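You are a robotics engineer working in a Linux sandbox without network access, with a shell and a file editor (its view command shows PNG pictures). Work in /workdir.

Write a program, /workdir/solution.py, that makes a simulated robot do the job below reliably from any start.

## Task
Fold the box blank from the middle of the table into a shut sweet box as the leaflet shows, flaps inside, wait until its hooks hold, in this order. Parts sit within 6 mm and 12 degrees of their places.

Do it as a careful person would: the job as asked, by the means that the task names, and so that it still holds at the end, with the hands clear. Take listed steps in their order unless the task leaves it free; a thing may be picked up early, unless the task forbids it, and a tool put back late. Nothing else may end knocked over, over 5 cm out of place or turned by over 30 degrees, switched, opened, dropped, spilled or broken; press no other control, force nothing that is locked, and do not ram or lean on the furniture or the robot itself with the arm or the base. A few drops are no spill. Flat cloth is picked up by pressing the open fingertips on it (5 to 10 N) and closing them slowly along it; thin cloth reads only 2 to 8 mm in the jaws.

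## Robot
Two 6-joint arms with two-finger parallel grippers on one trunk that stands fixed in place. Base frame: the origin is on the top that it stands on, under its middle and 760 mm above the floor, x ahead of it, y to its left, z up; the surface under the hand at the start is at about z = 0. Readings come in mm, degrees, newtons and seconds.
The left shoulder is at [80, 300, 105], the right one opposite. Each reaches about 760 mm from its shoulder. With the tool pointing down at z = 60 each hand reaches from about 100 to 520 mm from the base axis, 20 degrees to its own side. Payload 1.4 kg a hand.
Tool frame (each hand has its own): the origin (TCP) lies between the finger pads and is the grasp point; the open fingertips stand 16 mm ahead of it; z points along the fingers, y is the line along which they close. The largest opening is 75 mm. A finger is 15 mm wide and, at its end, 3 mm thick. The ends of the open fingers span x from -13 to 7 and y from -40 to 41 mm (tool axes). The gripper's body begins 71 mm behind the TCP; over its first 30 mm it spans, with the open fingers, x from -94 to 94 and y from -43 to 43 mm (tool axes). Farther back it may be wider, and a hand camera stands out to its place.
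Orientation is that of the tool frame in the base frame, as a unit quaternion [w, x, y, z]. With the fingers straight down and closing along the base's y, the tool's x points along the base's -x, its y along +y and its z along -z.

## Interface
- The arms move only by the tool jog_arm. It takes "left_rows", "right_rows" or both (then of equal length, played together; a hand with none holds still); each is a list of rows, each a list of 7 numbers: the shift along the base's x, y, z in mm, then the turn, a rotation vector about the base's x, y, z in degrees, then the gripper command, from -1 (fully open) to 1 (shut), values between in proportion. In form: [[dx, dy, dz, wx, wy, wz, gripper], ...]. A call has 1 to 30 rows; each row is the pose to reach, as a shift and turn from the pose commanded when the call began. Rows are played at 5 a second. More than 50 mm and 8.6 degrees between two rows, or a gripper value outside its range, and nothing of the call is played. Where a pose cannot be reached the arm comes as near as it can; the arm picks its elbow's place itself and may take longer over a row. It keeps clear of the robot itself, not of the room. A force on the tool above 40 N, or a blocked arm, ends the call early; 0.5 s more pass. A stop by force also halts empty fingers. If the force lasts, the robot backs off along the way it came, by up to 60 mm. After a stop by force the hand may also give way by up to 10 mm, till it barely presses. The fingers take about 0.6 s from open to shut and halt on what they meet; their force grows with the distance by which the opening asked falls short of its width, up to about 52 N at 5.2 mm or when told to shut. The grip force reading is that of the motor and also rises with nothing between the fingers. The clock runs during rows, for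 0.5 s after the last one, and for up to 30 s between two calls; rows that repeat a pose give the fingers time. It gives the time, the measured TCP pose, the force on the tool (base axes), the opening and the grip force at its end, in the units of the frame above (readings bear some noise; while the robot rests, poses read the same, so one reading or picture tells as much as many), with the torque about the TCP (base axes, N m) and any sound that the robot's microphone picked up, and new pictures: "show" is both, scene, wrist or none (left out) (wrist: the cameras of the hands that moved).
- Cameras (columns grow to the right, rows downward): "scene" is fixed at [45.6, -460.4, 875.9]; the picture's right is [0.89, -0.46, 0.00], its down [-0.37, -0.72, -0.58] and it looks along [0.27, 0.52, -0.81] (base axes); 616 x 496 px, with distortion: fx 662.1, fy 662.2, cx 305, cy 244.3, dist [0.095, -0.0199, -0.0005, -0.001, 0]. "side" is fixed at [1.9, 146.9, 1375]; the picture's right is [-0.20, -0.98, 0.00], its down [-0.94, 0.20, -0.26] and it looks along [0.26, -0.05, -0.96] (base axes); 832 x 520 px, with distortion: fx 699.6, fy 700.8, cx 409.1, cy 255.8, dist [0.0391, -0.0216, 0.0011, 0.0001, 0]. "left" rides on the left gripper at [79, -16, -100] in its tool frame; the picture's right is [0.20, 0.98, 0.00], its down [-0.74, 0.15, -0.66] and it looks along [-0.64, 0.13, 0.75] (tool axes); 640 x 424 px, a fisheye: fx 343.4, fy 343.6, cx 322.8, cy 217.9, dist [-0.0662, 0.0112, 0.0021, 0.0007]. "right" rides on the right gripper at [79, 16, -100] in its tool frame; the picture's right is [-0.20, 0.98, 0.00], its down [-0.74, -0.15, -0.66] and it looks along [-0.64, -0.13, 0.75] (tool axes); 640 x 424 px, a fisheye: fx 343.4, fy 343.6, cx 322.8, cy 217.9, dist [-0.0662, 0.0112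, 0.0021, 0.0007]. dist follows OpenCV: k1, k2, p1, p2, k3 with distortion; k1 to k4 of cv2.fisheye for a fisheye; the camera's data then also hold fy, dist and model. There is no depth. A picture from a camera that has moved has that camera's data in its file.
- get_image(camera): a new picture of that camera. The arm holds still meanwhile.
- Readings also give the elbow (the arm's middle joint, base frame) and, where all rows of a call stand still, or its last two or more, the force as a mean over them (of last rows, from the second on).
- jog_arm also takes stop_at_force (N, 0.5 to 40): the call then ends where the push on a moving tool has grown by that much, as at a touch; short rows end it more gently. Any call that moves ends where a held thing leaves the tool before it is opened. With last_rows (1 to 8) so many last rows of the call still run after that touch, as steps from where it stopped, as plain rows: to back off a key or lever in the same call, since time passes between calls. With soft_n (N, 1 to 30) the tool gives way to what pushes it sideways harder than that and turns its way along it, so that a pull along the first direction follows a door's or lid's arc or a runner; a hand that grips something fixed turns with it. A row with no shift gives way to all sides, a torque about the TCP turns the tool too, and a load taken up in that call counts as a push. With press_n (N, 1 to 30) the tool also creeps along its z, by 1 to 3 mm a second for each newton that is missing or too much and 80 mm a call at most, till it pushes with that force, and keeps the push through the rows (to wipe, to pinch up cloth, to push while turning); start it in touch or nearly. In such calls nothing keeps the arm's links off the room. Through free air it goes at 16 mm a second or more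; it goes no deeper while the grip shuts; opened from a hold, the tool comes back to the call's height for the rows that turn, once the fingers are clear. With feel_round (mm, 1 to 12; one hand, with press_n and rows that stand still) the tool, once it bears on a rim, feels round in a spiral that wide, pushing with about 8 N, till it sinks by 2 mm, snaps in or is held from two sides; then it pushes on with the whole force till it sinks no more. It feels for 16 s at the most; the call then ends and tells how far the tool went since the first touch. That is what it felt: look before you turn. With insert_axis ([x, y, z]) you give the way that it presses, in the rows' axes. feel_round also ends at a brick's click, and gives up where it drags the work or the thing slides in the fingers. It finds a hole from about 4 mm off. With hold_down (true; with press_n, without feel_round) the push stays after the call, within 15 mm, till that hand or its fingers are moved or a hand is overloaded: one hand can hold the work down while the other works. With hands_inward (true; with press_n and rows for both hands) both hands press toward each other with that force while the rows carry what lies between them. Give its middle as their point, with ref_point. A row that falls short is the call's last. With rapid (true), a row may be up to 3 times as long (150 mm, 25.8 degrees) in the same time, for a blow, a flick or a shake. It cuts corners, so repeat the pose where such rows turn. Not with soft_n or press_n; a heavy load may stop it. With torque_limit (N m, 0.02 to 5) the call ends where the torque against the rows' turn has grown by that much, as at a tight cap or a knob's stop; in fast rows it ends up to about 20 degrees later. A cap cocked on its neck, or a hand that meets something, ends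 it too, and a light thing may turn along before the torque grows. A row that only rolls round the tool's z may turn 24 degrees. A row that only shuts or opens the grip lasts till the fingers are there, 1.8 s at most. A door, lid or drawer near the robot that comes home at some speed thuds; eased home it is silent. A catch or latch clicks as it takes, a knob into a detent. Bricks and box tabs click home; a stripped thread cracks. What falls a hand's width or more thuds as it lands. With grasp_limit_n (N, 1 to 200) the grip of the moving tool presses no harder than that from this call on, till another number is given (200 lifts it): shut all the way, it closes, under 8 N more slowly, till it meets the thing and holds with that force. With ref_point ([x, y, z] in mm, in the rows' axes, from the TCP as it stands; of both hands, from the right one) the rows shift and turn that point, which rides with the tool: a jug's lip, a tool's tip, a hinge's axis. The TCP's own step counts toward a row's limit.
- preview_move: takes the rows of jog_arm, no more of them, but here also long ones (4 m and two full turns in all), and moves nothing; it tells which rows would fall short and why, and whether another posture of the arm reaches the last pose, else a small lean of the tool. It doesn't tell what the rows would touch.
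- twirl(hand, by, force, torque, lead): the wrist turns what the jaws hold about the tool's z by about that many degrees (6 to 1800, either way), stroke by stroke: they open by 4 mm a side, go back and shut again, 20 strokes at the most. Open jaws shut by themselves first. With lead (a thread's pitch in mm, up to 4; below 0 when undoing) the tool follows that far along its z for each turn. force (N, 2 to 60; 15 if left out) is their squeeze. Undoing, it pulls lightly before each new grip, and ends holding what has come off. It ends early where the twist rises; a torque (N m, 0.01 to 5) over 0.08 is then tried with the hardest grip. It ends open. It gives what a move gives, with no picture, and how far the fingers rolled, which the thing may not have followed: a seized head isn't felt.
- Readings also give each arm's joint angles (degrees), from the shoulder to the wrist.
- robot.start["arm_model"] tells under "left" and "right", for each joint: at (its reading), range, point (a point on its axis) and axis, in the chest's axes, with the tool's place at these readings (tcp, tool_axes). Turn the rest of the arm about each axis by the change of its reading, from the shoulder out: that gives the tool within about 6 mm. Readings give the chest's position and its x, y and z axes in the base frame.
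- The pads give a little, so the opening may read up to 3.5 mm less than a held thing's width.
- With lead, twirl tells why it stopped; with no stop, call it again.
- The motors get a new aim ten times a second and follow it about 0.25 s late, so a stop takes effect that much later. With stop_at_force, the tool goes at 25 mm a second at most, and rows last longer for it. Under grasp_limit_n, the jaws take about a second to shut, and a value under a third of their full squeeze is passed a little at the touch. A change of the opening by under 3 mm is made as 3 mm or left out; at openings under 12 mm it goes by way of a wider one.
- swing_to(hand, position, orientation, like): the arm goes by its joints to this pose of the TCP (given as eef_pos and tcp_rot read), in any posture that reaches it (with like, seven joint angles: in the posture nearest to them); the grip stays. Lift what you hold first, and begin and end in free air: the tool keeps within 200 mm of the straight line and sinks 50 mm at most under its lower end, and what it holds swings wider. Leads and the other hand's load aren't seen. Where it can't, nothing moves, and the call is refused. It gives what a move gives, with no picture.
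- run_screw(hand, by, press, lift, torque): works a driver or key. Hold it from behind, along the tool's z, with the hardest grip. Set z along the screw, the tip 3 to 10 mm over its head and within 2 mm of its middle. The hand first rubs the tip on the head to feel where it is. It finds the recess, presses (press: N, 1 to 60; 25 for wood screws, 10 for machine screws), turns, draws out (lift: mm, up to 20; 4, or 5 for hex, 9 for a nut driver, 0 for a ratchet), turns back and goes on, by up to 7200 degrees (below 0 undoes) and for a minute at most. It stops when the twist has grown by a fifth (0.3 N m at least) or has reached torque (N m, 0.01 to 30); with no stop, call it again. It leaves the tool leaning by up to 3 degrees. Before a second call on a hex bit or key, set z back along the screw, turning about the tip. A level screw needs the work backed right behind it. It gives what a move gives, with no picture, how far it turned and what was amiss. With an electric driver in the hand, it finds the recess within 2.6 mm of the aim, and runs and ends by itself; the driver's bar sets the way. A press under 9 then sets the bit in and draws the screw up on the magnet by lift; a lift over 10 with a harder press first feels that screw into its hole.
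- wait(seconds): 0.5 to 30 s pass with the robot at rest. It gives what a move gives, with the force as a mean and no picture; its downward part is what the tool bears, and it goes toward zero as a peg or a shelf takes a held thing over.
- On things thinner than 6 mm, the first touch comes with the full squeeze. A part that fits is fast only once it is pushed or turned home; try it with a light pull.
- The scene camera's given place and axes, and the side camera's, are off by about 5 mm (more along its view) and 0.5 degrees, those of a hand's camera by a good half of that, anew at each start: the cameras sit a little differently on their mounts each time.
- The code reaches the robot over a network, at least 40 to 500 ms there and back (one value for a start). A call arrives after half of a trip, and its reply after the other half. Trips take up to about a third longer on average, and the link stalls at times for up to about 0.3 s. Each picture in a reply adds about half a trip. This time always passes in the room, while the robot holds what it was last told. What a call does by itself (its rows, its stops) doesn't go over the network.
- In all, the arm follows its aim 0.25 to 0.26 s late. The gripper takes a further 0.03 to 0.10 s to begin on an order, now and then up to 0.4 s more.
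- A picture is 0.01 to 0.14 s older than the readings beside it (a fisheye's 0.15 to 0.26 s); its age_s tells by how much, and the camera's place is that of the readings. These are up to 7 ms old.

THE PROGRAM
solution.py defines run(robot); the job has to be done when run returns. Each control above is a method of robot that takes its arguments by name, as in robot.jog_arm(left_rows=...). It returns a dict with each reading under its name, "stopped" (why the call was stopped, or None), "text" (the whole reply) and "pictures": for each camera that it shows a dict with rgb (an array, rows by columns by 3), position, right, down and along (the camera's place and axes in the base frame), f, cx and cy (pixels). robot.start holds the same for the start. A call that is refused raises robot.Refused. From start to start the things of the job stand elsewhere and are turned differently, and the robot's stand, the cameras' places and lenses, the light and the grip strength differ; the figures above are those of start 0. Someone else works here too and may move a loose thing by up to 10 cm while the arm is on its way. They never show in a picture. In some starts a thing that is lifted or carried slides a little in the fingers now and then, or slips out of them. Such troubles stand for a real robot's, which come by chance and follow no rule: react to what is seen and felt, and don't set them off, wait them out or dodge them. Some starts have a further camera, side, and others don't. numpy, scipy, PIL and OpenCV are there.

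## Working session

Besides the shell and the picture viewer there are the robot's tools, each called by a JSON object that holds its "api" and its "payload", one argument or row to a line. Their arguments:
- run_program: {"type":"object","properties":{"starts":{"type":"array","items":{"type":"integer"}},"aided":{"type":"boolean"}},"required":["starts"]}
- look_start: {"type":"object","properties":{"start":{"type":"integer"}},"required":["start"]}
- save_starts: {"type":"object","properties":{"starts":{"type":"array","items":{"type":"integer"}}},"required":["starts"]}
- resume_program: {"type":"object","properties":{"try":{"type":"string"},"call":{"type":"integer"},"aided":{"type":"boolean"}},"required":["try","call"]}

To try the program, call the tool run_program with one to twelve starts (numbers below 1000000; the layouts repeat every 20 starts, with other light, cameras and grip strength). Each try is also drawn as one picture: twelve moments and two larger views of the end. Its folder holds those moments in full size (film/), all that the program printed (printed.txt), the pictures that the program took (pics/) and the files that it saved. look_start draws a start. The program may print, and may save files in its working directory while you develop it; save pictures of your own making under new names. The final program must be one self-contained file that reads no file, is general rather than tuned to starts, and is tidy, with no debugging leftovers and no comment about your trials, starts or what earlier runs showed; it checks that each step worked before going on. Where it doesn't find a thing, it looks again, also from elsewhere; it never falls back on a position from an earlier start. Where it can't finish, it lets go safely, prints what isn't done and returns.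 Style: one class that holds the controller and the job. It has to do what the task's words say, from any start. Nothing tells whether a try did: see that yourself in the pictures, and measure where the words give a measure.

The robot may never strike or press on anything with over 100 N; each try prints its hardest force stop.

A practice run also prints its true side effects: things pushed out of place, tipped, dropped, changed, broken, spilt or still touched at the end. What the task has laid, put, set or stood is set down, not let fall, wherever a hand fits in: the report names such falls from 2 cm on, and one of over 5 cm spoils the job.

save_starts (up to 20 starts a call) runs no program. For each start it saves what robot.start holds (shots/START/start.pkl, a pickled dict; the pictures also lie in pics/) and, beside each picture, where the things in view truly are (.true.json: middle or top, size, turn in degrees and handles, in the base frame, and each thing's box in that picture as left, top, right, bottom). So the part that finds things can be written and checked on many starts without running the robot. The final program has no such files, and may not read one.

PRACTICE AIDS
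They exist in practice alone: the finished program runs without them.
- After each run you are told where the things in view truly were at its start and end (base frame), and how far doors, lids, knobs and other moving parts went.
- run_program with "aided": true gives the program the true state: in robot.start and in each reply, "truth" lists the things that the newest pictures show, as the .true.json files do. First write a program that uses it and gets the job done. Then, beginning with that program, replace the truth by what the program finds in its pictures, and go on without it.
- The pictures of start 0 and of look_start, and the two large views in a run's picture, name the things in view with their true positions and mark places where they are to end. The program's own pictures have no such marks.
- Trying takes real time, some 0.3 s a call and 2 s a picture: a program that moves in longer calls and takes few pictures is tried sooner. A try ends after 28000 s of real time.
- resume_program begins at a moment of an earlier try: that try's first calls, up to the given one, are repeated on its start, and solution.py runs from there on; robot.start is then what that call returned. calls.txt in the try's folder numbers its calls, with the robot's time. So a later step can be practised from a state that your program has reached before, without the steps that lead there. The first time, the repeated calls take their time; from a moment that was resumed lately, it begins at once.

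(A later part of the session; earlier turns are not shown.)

```bash
cd /workdir; ls; cat solution.py; cat dev/core.py
```

```text
dev
pics
runs
shots
solution.py
start0
tmp
import sys; sys.path.insert(0,'/workdir/dev')
from harness import *
from job import *
class Dev(Harness,Job):
    def script(s):
        s.resume('017_start0',58); s.disturb(2,1,1,1); s.expect(6,front=50,endR=42,fhookR=5); s.raise_lid()
        s.first_hook(); s.front_hook('left'); s.let_go(['right']); s.front_hook('right'); s.back_hook('right')
        s.let_go(['left']); s.tell('end')
def run(robot): start(Dev,robot)
"""Folds a sweet box from its blank with two arms."""
import itertools

import cv2
import numpy as np
from scipy.spatial import ConvexHull
from scipy.spatial.transform import Rotation

# ---------------------------------------------------------------- geometry


def unit(v):
    v = np.asarray(v, float)
    return v / np.linalg.norm(v)


def rot(v):
    """Rotation matrix of a rotation vector in degrees."""
    return cv2.Rodrigues(np.radians(np.asarray(v, float)))[0]


def rotvec(R):
    return Rotation.from_matrix(R).as_rotvec(degrees=True)


def frame(R=np.eye(3), p=(0, 0, 0)):
    T = np.eye(4)
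    T[:3, :3], T[:3, 3] = R, p
    return T


def turn_about(point, v):
    R = rot(v)
    return frame(R, point - R @ point)


def inv(T):
    return frame(T[:3, :3].T, -T[:3, :3].T @ T[:3, 3])


def carry(T, X):
    return np.asarray(X, float) @ T[:3, :3].T + T[:3, 3]


def filled(points):
    """The points of a convex body and points on the lines between them."""
    points, f = points[::1 + len(points) // 30], np.linspace(0, 0.5, 3)[:, None, None, None]
    return (f * points[:, None] + (1 - f) * points[None]).reshape(-1, 3)


def squared_up(M):
    U, _, V = np.linalg.svd(M)
    return U @ V


def twist(axis, point):
    """Motion of one degree about a line, as (rotation, shift of the origin)."""
    return np.radians(np.r_[axis, np.cross(point, axis)])


def shift(axis):
    return np.r_[0, 0, 0, axis]


def sin(a):
    return np.sin(np.radians(a))


def cos(a):
    return np.cos(np.radians(a))


def project(cam, X):
    """Points in camera axes to pixels."""
    k, x, y, z = cam['dist'], X[..., 0], X[..., 1], X[..., 2]
    if cam['model'] == 'fisheye':
        r = np.hypot(x, y) + 1e-9
        t = np.arctan2(r, z)
        s = t * np.polyval([k[3], k[2], k[1], k[0], 1], t * t) / r
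    else:
        z = np.maximum(z, 1)
        s = np.polyval([k[1], k[0], 1], np.minimum((x * x + y * y) / z ** 2, 1)) / z
    return np.stack([cam['f'] * x * s + cam['cx'], cam['fy'] * y * s + cam['cy']], -1)


def rays(cam, px):
    """Pixels to directions in camera axes."""
    k = cam['dist']
    a, b = (px[..., 0] - cam['cx']) / cam['f'], (px[..., 1] - cam['cy']) / cam['fy']
    d = t = np.hypot(a, b) + 1e-9
    fisheye = cam['model'] == 'fisheye'
    for _ in range(8):
        t = d / np.polyval([k[3], k[2], k[1], k[0], 1] if fisheye else [k[1], k[0], 1], t * t)
    t = t if fisheye else np.arctan(t)
    return np.stack([a / d * np.sin(t), b / d * np.sin(t), np.cos(t)], -1)


def sample(image, px, how=cv2.INTER_LINEAR):
    return cv2.remap(image, px[..., 0].astype(np.float32), px[..., 1].astype(np.float32), how)


# ---------------------------------------------------------------- the blank
# Box axes: u along the floor, v toward the lid, z up. The end at +u is "R", that at -u is "L".
# A panel is (parent, point on its crease, outward direction, outline) on the flat blank.

def blank_panels():
    ear = [(113 + 11 * cos(a), 87 + 11 * sin(a)) for a in np.linspace(-45, 130, 7)]
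    hook = [(90.3, 55.3), (130.5, 57), (130.5, 63.5), (117.5, 76), *ear, (103, 93.5), (90.3, 104)]

    def strip(u, v0, v1):
        return [(-u, v0), (u, v0), (u, v1), (-u, v1)]

    panels = {'floor': (None, (0, 0), (0, 1), strip(89, -54, 54)),
              'front': ('floor', (0, -54), (0, -1), strip(90.3, -54, -104)),
              'back': ('floor', (0, 54), (0, 1), strip(90.3, 54, 104.3)),
              'lid': ('back', (0, 104.3), (0, 1), strip(87, 104.3, 210.3)),
              'tuck': ('lid', (0, 210.3), (0, 1), strip(85.5, 210.3, 240))}
    at_each_end = {'end': ('floor', [(89, -53), (138, -53), (138, 53), (89, 53)]),
                   'fhook': ('front', [(u, -v) for u, v in hook]),
                   'bhook': ('back', hook),
                   'side': ('lid', [(87, 106), (124, 114.5), (124, 201.5), (87, 209.5)]),
                   'corner': ('tuck', [(85.5, 211), (125.5, 218), (125.5, 238), (85.5, 240)])}
    for end, s in (('R', 1), ('L', -1)):
        for name, (parent, outline) in at_each_end.items():
            panels[name + end] = (parent, (s * outline[0][0], 0), (s, 0), [(s * u, v) for u, v in outline])
    return panels


PANELS = blank_panels()
PANEL = {name: i for i, name in enumerate(PANELS)}
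PARENT = [PANEL.get(p[0], -1) for p in PANELS.values()]
HINGE = np.array([[*p[1], 0] for p in PANELS.values()], float)
AXIS = np.array([[p[2][1], -p[2][0], 0] for p in PANELS.values()], float)
OUTLINE = [np.array(p[3], float) for p in PANELS.values()]
CARRIED_BY = np.zeros((len(PANELS), len(PANELS)), bool)
for _i in range(1, len(PANELS)):
    CARRIED_BY[_i] = CARRIED_BY[PARENT[_i]] | (np.arange(len(PANELS)) == _i)
RIM, CREASE, SLIT = range(3)


def edge_points(step=4.0):
    """Points on all edges of the flat blank: panel, kind, place, tangent, inward direction."""
    rows = []

    def add(i, a, b, kind, inward):
        count, t = max(1, round(np.linalg.norm(b - a) / step)), unit(b - a)
        for f in (np.arange(count) + 0.5) / count:
            rows.append([i, kind, *(a + f * (b - a)), 0, *t, 0, -inward * t[1], inward * t[0], 0])

    for i, P in enumerate(OUTLINE):
        Q = np.roll(P, -1, 0)
        inward = np.sign((P[:, 0] * Q[:, 1] - P[:, 1] * Q[:, 0]).sum())
        for a, b in zip(P, Q):
            on = [j for j in range(1, len(PANELS))
                  if abs(np.cross(np.c_[[a, b], [0, 0]] - HINGE[j], AXIS[j])).max() < 0.1]
            if not any(PARENT[j] == i for j in on):
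                add(i, a, b, CREASE if i in on else RIM, inward)
    for (end, s), t in itertools.product((('R', 1), ('L', -1)), (1, -1)):
        add(PANEL['end' + end], np.array([110 * s, 27 * t]), np.array([128 * s, 41.7 * t]), SLIT, 1)
    r = np.array(rows)
    return r[:, 0].astype(int), r[:, 1].astype(int), r[:, 2:5], r[:, 5:8], r[:, 8:11]


EDGE_PANEL, EDGE_KIND, EDGE_PLACE, EDGE_TANGENT, EDGE_INWARD = edge_points()
GRID = [np.vstack([EDGE_PLACE[EDGE_PANEL == i][::2] * f + np.r_[P.mean(0), 0] * (1 - f) for f in (1, 0.7, 0.4)])
        for i, P in enumerate(OUTLINE)]


def panel_frames(box, angles):
    T = [box]
    for i in range(1, len(PANELS)):
        T.append(T[PARENT[i]] @ turn_about(HINGE[i], AXIS[i] * angles[i]))
    return np.array(T)


def first_hit(T, D):
    """How far the rays D go to the nearest panel (frames T in camera axes); inf for a miss."""
    best = np.full(len(D), np.inf)
    for F, a in zip(T, OUTLINE):
        o, d = -F[:3, 3] @ F[:3, :3], D @ F[:3, :3]
        t = -o[2] / np.where(abs(d[:, 2]) < 1e-9, 1e-9, d[:, 2])
        p = o[:2] + t[:, None] * d[:, :2]
        k = np.flatnonzero((t > 0) & (t < best) & (p > a.min(0)).all(1) & (p < a.max(0)).all(1))
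        b, x, y = np.roll(a, -1, 0), p[k, :1], p[k, 1:]
        crossing = a[:, 0] + (y - a[:, 1]) * (b[:, 0] - a[:, 0]) / (b[:, 1] - a[:, 1] + 1e-9)
        k = k[(((a[:, 1] > y) != (b[:, 1] > y)) & (x < crossing)).sum(1) % 2 == 1]
        best[k] = t[k]
    return best


# ---------------------------------------------------------------- the robot

HANDS = ('left', 'right')
SIDE = {'left': -1, 'right': 1}
END = {'left': 'L', 'right': 'R'}
OTHER = {'left': 'right', 'right': 'left'}
FAR = 520
JOINTS = [0, 1, 3, 4, 5, 6]
TIP = frame(p=(0, 0, 16))
OPEN = 75.0
BALL = np.array([unit(v) for v in itertools.product((-1, 0, 1), repeat=3) if any(v)])


def hand_hulls(width):
    """Convex parts of a hand, in the frame of its fingertips."""
    hulls = []
    for s in (1, -1):
        cuts = [[[x, s * (width / 2 + y), -back] for x, y in ((7, 0), (7, thick), (7 - wide, 0), (7 - wide, 0.6 * thick))]
                for back, wide, thick in ((0, 10, 1.7), (27, 34, 6.5), (50, 61, 16), (67, 98, 23), (88, 101, 23))]
        hulls += [np.array(a + b) for a, b in zip(cuts, cuts[1:])]
    return hulls + [np.array(list(itertools.product((-94, 10), (-45, 45), (-76, -116))), float)]


class Halt(Exception):
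    """A step could not be done."""


# Parts of the estimated state: the box's pose and crease angles; for each arm its joint offsets,
# the shift and tilt of its base and the mount of its camera; the place of the fixed camera.
POSE, ANGLES = slice(0, 6), slice(6, 21)
ARM = {'left': 21, 'right': 38}
MOUNT = {'left': 32, 'right': 49, 'scene': 55}
STATE = 61
CARD_Z = 1.2


class BoxFolder:
    def __init__(self, robot):
        self.robot = robot
        self.now = dict(robot.start)
        self.model = {}
        for hand in HANDS:
            m, chest = robot.start['arm_model'][hand], np.array(robot.start['chest position'])
            self.model[hand] = dict(
                at=np.array(m['at'])[JOINTS], range=np.array(m['range'])[JOINTS],
                point=np.array(m['point'])[JOINTS] + chest, axis=np.array([unit(m['axis'][j]) for j in JOINTS]),
                tool=frame(squared_up(np.array(m['tool_axes']).T), np.array(m['tcp']) + chest) @ TIP)
        self.aim = {hand: self.joints(hand) for hand in HANDS}
        self.width = {hand: OPEN for hand in HANDS}
        self.heard = []
        self.views = []
        self.x = np.zeros(STATE)
        self.x[5] = CARD_Z
        self.x[ANGLES] = [0, 35, 0, 0, 30] + [30] * 10
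        arm = [2.5] * 6 + [7, 7, 7, 1, 1] + [0.4] * 3 + [3, 3, 4]
        self.P = np.diag(np.array([0.2, 0.2, 30, 100, 100, 0.3] + [1e-3, 20, 3, 3] + [20] * 11
                                  + arm + arm + [0.5] * 3 + [5, 5, 8]) ** 2)

    # ------------------------------------------------------------ kinematics

    def chain(self, hand, q):
        """Fingertip frame, and a point and the direction of each joint's axis."""
        m, T, points, axes = self.model[hand], np.eye(4), [], []
        for point, axis, angle in zip(m['point'], m['axis'], q - m['at']):
            points.append(carry(T, point))
            axes.append(T[:3, :3] @ axis)
            T = T @ turn_about(point, axis * angle)
        return T @ m['tool'], np.array(points), np.array(axes)

    def joints(self, hand):
        return np.array(self.now[hand + '_joint angles'])[JOINTS]

    def read_pose(self, hand):
        w, *xyz = self.now[hand + '_tcp_rot']
        return frame(Rotation.from_quat([*xyz, w]).as_matrix(), self.now[hand + '_eef_pos']) @ TIP

    def true_chain(self, hand, q, x=None):
        """Like chain, for where the arm truly is at the readings q."""
        c = (self.x if x is None else x)[ARM[hand]:]
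        base = frame(p=c[6:9]) @ turn_about(self.model[hand]['point'][0], [c[9], c[10], 0])
        T, points, axes = self.chain(hand, q + c[:6])
        return base @ T, carry(base, points), axes @ base[:3, :3].T

    def pose(self, hand):
        return self.true_chain(hand, self.joints(hand))[0]

    def solve(self, hand, goal, seed=None):
        """Joint readings that truly bring the fingertips to goal; None if out of reach."""
        low, high = (self.model[hand]['range'] + [1.5, -1.5]).T
        toward = goal[:2, 3] - self.model[hand]['point'][0, :2]
        heading = np.degrees(np.arctan2(toward[1], toward[0]))
        for q in [seed] if seed is not None else [[-heading, 10, 80, 50, 90, r] for r in (0, 90, -90)]:
            for _ in range(40):
                T, points, axes = self.true_chain(hand, np.array(q, float))
                miss = np.r_[goal[:3, 3] - T[:3, 3], 150 * np.radians(rotvec(goal[:3, :3] @ T[:3, :3].T))]
                if abs(miss).max() < 0.03:
                    return np.array(q, float)
                J = np.vstack([np.cross(axes, T[:3, 3] - points).T, 150 * axes.T])
                step = np.degrees(np.linalg.solve(J.T @ J + 25 * np.eye(6), J.T @ miss))
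                q = np.clip(q + step * min(1, 25 / abs(step).max()), low, high)
        return None

    # ------------------------------------------------------------ seeing

    @property
    def box(self):
        return self.box_frame(self.x)

    @staticmethod
    def box_frame(x):
        return frame(rot([x[0], x[1], 0]) @ rot([0, 0, x[2]]), x[3:6])

    def angle(self, name):
        return self.x[ANGLES][PANEL[name]]

    def loosen(self, index, spread, value=None):
        """Forgets what is known of one number of the state."""
        self.views = []
        self.P[index, :] = self.P[:, index] = 0
        self.P[index, index] = spread ** 2
        if value is not None:
            self.x[index] = value

    def expect(self, spread, **angles):
        for name, value in angles.items():
            self.loosen(ANGLES.start + PANEL[name], spread, value)

    def disturb(self, slide, turn, lift=0.3, tilt=0.3):
        """The box may have moved by so much."""
        for i, spread in ((0, tilt), (1, tilt), (5, lift)):
            self.loosen(i, spread, CARD_Z if i == 5 else 0)
        self.P[[2, 3, 4], [2, 3, 4]] += np.array([turn, slide, slide]) ** 2

    def camera(self, view, x):
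        """A view's camera frame in state x, and the motion that each number of the state gives it."""
        name, i = view['name'], MOUNT[view['name']]
        C, motion = view['given'], np.zeros((STATE, 6))
        if name in HANDS:
            T, points, axes = self.true_chain(name, view['q'], x)
            C = T @ inv(view['read']) @ C
            motion[ARM[name]:i] = ([twist(a, p) for a, p in zip(axes, points)] + [shift(e) for e in np.eye(3)]
                                   + [twist(e, points[0]) for e in np.eye(3)[:2]])
        C = C @ frame(rot(x[i:i + 3]), x[i + 3:i + 6])
        motion[i:i + 6] = [twist(e, C[:3, 3]) for e in C[:3, :3].T] + [shift(e) for e in C[:3, :3].T]
        return C, motion

    def make_view(self, name, cam):
        """A picture's brightness, its likeness to card, and where the robot does not hide it."""
        view = dict(name=name, cam=cam, given=frame(
            squared_up(np.column_stack([cam['right'], cam['down'], cam['along']])), cam['position']))
        if name in HANDS:
            view.update(q=self.joints(name), read=self.read_pose(name))
        rgb = cam['rgb'].astype(np.float32)
        red, green, blue = cv2.split(np.log(cv2.GaussianBlur(rgb, (0, 0), 1.1) + 10))
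        view['card'] = np.clip((green - blue - 0.5 * np.maximum(red - green - 0.45, 0) - 0.01) / 0.24, 0, 1)
        view['light'] = np.log(cv2.GaussianBlur(rgb.mean(2), (0, 0), 0.9) + 10)
        free = view['free'] = np.zeros(red.shape, np.uint8)
        free[3:-3, 3:-3] = 1
        if name in HANDS:
            free &= cv2.circle(np.zeros_like(free), (round(cam['cx']), round(cam['cy'])), 335, 1, -1)
        to_camera = inv(self.camera(view, self.x)[0])
        for hand in HANDS:
            for part in self.body(hand, self.joints(hand), self.now[hand + '_width'])[:9 if hand == name else None]:
< truncated lines 372-423 >
...ce each edge point is seen, and a weight."""
        m = self.edge_scores(view, T, reach)
        if m:
            S, across = m['score'], np.arange(-reach, reach + 0.5)
            peak = np.zeros(S.shape, bool)
            peak[:, 1:-1] = (S[:, 1:-1] >= S[:, :-2]) & (S[:, 1:-1] > S[:, 2:])
            j = (np.minimum(S, 2.5 + 0.1 * S) * peak * np.exp(-(across / reach) ** 2)).argmax(1)
            i, j = np.arange(len(S)), np.clip(j, 1, len(across) - 2)
            a, b, c = S[i, j - 1], S[i, j], S[i, j + 1]
            m['offset'] = across[j] + np.clip(0.5 * (a - c) / np.minimum(a - 2 * b + c, -1e-6), -0.5, 0.5)
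            m['weight'] = (np.where(m['outline'], 1, 0.7 if reach <= 6 else 0.25)
                           * (peak[i, j] & (b > 1)) * np.minimum(m['scale'], 1))
        return m

    def linearise(self, views, x, reach):
        """Rows d(offset)/d(state, each camera's own wobble), offsets and weights."""
        panels = panel_frames(self.box_frame(x), x[ANGLES])
        box = ([twist(e, x[3:6]) for e in np.eye(3)] + [shift(e) for e in np.eye(3)]
               + [twist(F[:3, :3] @ a, carry(F, p)) for F, a, p in zip(panels, AXIS, HINGE)])
        out = []
        for i, view in enumerate(views):
            C, motion = self.camera(view, x)
            pivot, own = carry(C, [0, 0, 130]), slice(STATE + 6 * i, STATE + 6 * i + 6)
            C = frame(p=x[own][3:]) @ turn_about(pivot, x[own][:3]) @ C
            m = view['edges'] = self.find_edges(view, inv(C) @ panels, reach)
            view['panels'] = inv(C) @ panels
            if not m:
                continue
            g = np.stack([((project(view['cam'], m['X'] + 0.01 * e) - m['p']) * m['n']).sum(1) / 0.01
                          for e in np.eye(3)], 1) @ C[:3, :3].T
            h = np.hstack([np.cross(carry(C, m['X']), g), g])
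            J = np.zeros((len(h), len(x)))
            J[:, :STATE] = -h @ motion.T
            J[:, :ANGLES.stop] = h @ np.array(box).T
            J[:, ANGLES] *= CARRIED_BY[EDGE_PANEL[m['k']]]
            J[:, own] = -h @ np.array([twist(e, pivot) for e in np.eye(3)] + [shift(e) for e in np.eye(3)]).T
            out.append((J, m['offset'], m['weight']))
        return [np.concatenate(part) for part in zip(*out)]

    def fit(self, start, reaches):
        """The state that fits the views best, its covariance and the share of the outline that is seen."""
        views, wobble = self.views, np.zeros(6 * len(self.views))
        prior, x = np.r_[self.prior[0], wobble], np.r_[start, wobble]
        known = np.diag(np.r_[np.zeros(STATE), np.tile([0.3] * 3 + [0.9] * 3, len(views)) ** -2.0])
        known[:STATE, :STATE] = np.linalg.inv(self.prior[1])
        for reach in reaches:
            rows = self.linearise(views, x, reach)
            if not rows:
                return *self.prior, 0.0
            (J, offset, weight), spread, step = rows, max(reach / 4, 1), np.zeros(len(x))
            for widen in (2.5, 1, 1, 1, 1, 1):
                w = weight / (1 + ((offset - J @ step) / (widen * spread)) ** 2) ** 2 / (2 * spread) ** 2
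                H = J.T @ (J * w[:, None]) + known
                step = np.linalg.solve(H, J.T @ (w * offset) - known @ (x - prior))
            x += step
        self.linearise(views, x, 4)
        found = [((m['weight'] > 0) & (abs(m['offset']) < 2))[m['outline']] for m in (v['edges'] for v in views) if m]
        return x[:STATE], np.linalg.inv(H)[:STATE, :STATE], sum(f.sum() for f in found) / (10 + sum(map(len, found)))

    def scan_angles(self, x):
        """Tries each doubtful crease over its range and keeps the angle whose edges are seen best."""
        x = x.copy()
        boxes = [view['panels'][0] for view in self.views]
        angles, expected = x[ANGLES], self.prior[0][ANGLES]
        for i, spread in enumerate(np.sqrt(np.diag(self.prior[1])[ANGLES])):
            if spread < 4:
                continue
            trials, merits = [angles[i], *np.arange(-3 * spread, 3 * spread, 3.5) + expected[i]], []
            for angles[i] in trials:
                merit = -((angles[i] - expected[i]) / spread) ** 2
                for view, box in zip(self.views, boxes):
                    m = self.edge_scores(view, panel_frames(box, angles), 2, EDGE_PANEL == i)
                    if m:
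                        merit += ((np.clip(m['score'].max(1), 0, 2) - 0.8) * np.minimum(m['scale'], 1)
                                  * np.where(m['outline'], 1, 0.5 * m['inner'])).sum()
                merits.append(merit)
            angles[i] = trials[np.argmax(merits)]
        return x

    def absorb(self, views, anywhere=False):
        """Updates the state from new views; gives the share of the outline that is seen where it should be."""
        if not self.views:
            self.prior = self.x.copy(), self.P.copy()
        self.views += views
        start = self.x
        for view in views if anywhere else []:
            _, *place = self.search(view, 70, range(-15, 16, 3))
            start = start + self.state_for(view, place) - self.x
        x, _, _ = self.fit(start, (20, 14, 10, 7, 5))
        self.x, self.P, share = self.fit(self.scan_angles(x), (7, 5, 4, 4))
        return share

    def search(self, view, span, turns, allowed=None):
        """Where the box's shadow on the table, as the camera casts it, best covers card: (score, yaw, x, y)."""
        C, cell, size = self.camera(view, self.x)[0], 3.0, 100
        count = size + round(span / cell)
        axis = np.arange(-count, count + 1) * cell
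        X = carry(inv(C), np.dstack([*np.meshgrid(self.x[3] + axis, self.x[4] + axis), np.zeros((len(axis),) * 2)]))
        px = project(view['cam'], X)
        seen = sample(view['free'], px, cv2.INTER_NEAREST) * (X[..., 2] > 0.3 * np.linalg.norm(X, axis=2))
        evidence = (np.clip(3 * sample(view['card'], px) - 1.3, -1, 1) * seen).astype(np.float32)
        places = axis[size:-size]
        mask = 1 if allowed is None else allowed(*np.meshgrid(self.x[3] + places, self.x[4] + places))
        best = (0.0, *self.x[2:5])
        for yaw in self.x[2] + np.array(turns):
            shadow = np.zeros((2 * size + 1,) * 2, np.uint8)
            for F, outline in zip(panel_frames(frame(rot([0, 0, yaw]), self.x[3:6]), self.x[ANGLES]), OUTLINE):
                ray = carry(F, np.c_[outline, np.zeros(len(outline))]) - C[:3, 3]
                ground = C[:2, 3] + ray[:, :2] * C[2, 3] / np.maximum(-ray[:, 2:], 10)
                cv2.fillPoly(shadow, [((ground - self.x[3:5]) / cell + size).round().astype(np.int32)], 1)
            inner, outer = cv2.erode(shadow, np.ones((11, 11))), cv2.dilate(shadow, np.ones((11, 11)))
            template = (2.0 * shadow - 0.7 * inner - outer).astype(np.float32)
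            score = cv2.matchTemplate(evidence, template, cv2.TM_CCORR) * mask / abs(template).sum()
            row, column = np.unravel_index(score.argmax(), score.shape)
            best = max(best, (score.max(), yaw, self.x[3] + places[column], self.x[4] + places[row]))
        return best

    def state_for(self, view, place):
        """The likeliest state in which this view shows the box at place (yaw, x, y)."""
        to_place = np.zeros((3, 6))
        to_place[0, 2] = np.degrees(1)
        to_place[1:] = np.array([np.r_[np.cross(self.x[3:6], e), e] for e in np.eye(3)[:2]])
        J = -to_place @ self.camera(view, self.x)[1].T
        J[:, 2:5] = np.eye(3)
        return self.x + self.P @ J.T @ np.linalg.solve(J @ self.P @ J.T + np.eye(3), np.array(place) - self.x[2:5])

    # ------------------------------------------------------------ moving

    def call(self, tool, **arguments):
        reply = getattr(self.robot, tool)(**arguments)
        self.now.update(reply)
        self.heard += [line for line in reply['text'].lower().split('\n') if line.startswith('heard')]
        return reply

    def aimed(self, hand):
        return self.true_chain(hand, self.aim[hand])[0]

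    def play(self, steps, hold=0, **options):
        """Plays steps, for each hand a list of (joints, opening). False if that was stopped."""
        steps = {hand: s + s[-1:] * (hold + max(map(len, steps.values())) - len(s)) for hand, s in steps.items()}
        for first in range(0, max(map(len, steps.values())), 30):
            rows = {}
            for hand, s in steps.items():
                A = self.chain(hand, self.aim[hand])[0] @ inv(TIP)
                poses = [(self.chain(hand, q)[0] @ inv(TIP), w) for q, w in s[first:first + 30]]
                rows[hand + '_rows'] = [np.r_[T[:3, 3] - A[:3, 3], rotvec(T[:3, :3] @ A[:3, :3].T),
                                              np.clip(1 - 2 * w / OPEN, -1, 1)].tolist() for T, w in poses]
            reply = self.call('jog_arm', show='none', **rows, **options)
            short = 'out of reach' in reply['text']
            stopped = reply['stopped'] or short
            for hand, s in steps.items():
                self.aim[hand], self.width[hand] = s[first:first + 30][-1]
                if stopped:
                    self.aim[hand] = self.joints(hand)
            if short:
                raise Halt('an arm fell short of its way')
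            if stopped:
                return False
        return True

    def move(self, paths, speed=12, turn=6, **options):
        """Takes the hands through their way points (frame, opening) in straight lines, at speed mm a row."""
        paths = {hand: [(self.aimed(hand), self.width[hand])] + list(path) for hand, path in paths.items()}
        steps = {hand: [(self.aim[hand], self.width[hand])] for hand in paths}
        for k in range(1, max(map(len, paths.values()))):
            legs = {hand: (*path[min(k, len(path)) - 1], *path[min(k, len(path) - 1)]) for hand, path in paths.items()}
            count = max(int(np.ceil(max(np.linalg.norm(B[:3, 3] - A[:3, 3]) / speed, abs(b - a) / (2 * speed), 1,
                                        np.linalg.norm(rotvec(B[:3, :3] @ A[:3, :3].T)) / turn)))
                        for A, a, B, b in legs.values())
            for (hand, (A, a, B, b)), f in itertools.product(legs.items(), np.arange(1, count + 1) / count):
                T = frame(rot(f * rotvec(B[:3, :3] @ A[:3, :3].T)) @ A[:3, :3], A[:3, 3] + f * (B[:3, 3] - A[:3, 3]))
                q = self.solve(hand, T, steps[hand][-1][0])
                if q is None:
                    raise Halt(f'the {hand} hand cannot reach {T[:3, 3].round()}')
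                steps[hand].append((q, a + f * (b - a)))
        return self.play({hand: s[1:] for hand, s in steps.items()}, **options)

    def room(self, hand, q):
        """How far a posture is from the joints' ends (degrees) and from the robot's body (thirds of mm)."""
        if q is None:
            return -1
        T, points, _ = self.chain(hand, q)
        low, high = self.model[hand]['range'].T
        eye, wrist = carry(T, [[89, 0, -127], [-44, 0, -140]])
        trunk = np.linalg.norm(np.vstack([points[3:], eye, wrist])[:, :2], axis=1).min() - 75
        own_arm = np.linalg.norm(eye - np.vstack([np.linspace(points[0], points[1], 3),
                                                  np.linspace(points[1], points[2], 9)]), axis=1).min() - 85
        return min((q - low).min(), (high - q).min(), trunk / 3, own_arm / 3)

    def body(self, hand, q, width):
        """Convex parts of a hand (the first nine) and of its camera and arm, as points in the base frame."""
        T, points, _ = self.true_chain(hand, q)
        eye, wrist = carry(T, [[89, 18 * SIDE[hand], -127], [-44, 0, -135]])
        links = [*points, wrist]
        return ([carry(T, h) for h in hand_hulls(width)]
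                + [np.vstack([eye + 22 * BALL, carry(T, [0, 0, -130]) + 10 * BALL])]
                + [np.vstack([a + 40 * BALL, b + 40 * BALL]) for a, b in zip(links, links[1:])])

    def clearance(self, hand, q, width, things):
        """About how far an arm stays from the points of things, from the table and from what stands beyond."""
        parts = self.body(hand, q, width)
        points = np.vstack(parts[:10] + parts[12:])
        gaps = [points[:, 2].min(), (np.maximum(FAR - points[:, 0], points[:, 2] - 260)).min() + 12]
        for part in parts:
            near = things[((things > part.min(0) - 20) & (things < part.max(0) + 20)).all(1)]
            if len(near):
                faces = ConvexHull(part).equations
                gaps.append((near @ faces[:, :3].T + faces[:, 3]).max(1).min())
        return min(*gaps, 12, 12 + 4 * self.room(hand, q))

    def route(self, hand, goal, width, things):
        """Joint stations up to goal: straight if that is clear, else by way of the open side of the table."""
        start = self.aim[hand]
        routes = [[goal]] + [[np.r_[heading, 10, elbow, 70, 90, a[5]] for a in (start, goal)] + [goal]
                             for elbow in (88, 65) for heading in np.array([0.5, 0.25, 0]) * (start[0] + goal[0])]
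        enough = min(self.clearance(hand, q, width, things) for q in (start, goal)) - 3
        gaps = []
        for stations in routes:
            gaps.append(min(self.clearance(hand, q, width, things) for a, b in zip([start] + stations, stations)
                            for q in np.linspace(a, b, 2 + int(abs(b - a).max() / 7))))
            if gaps[-1] >= enough:
                break
        return routes[np.argmax(gaps)]

    def travel(self, goals, **options):
        """Takes the hands through free air to their goals (frame, opening), by their joints."""
        steps = {}
        for hand, (T, width) in goals.items():
            goal = self.solve(hand, T)
            if goal is None:
                raise Halt(f'the {hand} hand cannot reach {T[:3, 3].round()}')
            things = [carry(F, grid) for F, grid in zip(panel_frames(self.box, self.x[ANGLES]), GRID)]
            if len(goals) == 1:
                things += map(filled, self.body(OTHER[hand], self.aim[OTHER[hand]], self.width[OTHER[hand]]))
            stations, way = self.route(hand, goal, max(width, self.width[hand]), np.vstack(things)), []
            for start, end in zip([self.aim[hand]] + stations, stations):
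                marks = [self.chain(hand, q)[0] for q in np.linspace(start, end, 7)]
                count = 6 * max(max(np.linalg.norm(B[:3, 3] - A[:3, 3]) / 36,
                                    np.linalg.norm(rotvec(B[:3, :3] @ A[:3, :3].T)) / 8.2)
                                for A, B in zip(marks, marks[1:]))
                way += list(np.linspace(start, end, 2 + int(count))[1:])
            steps[hand] = list(zip(way, np.linspace(self.width[hand], width, len(way) + 1)[1:]))
        return self.play(steps, **options)

    def look(self, *cameras, anywhere=False):
        self.call('wait', seconds=0.5)
        views = [self.make_view(name, self.call('get_image', camera=name)['pictures'][name]) for name in cameras]
        return self.absorb(views, anywhere)
```

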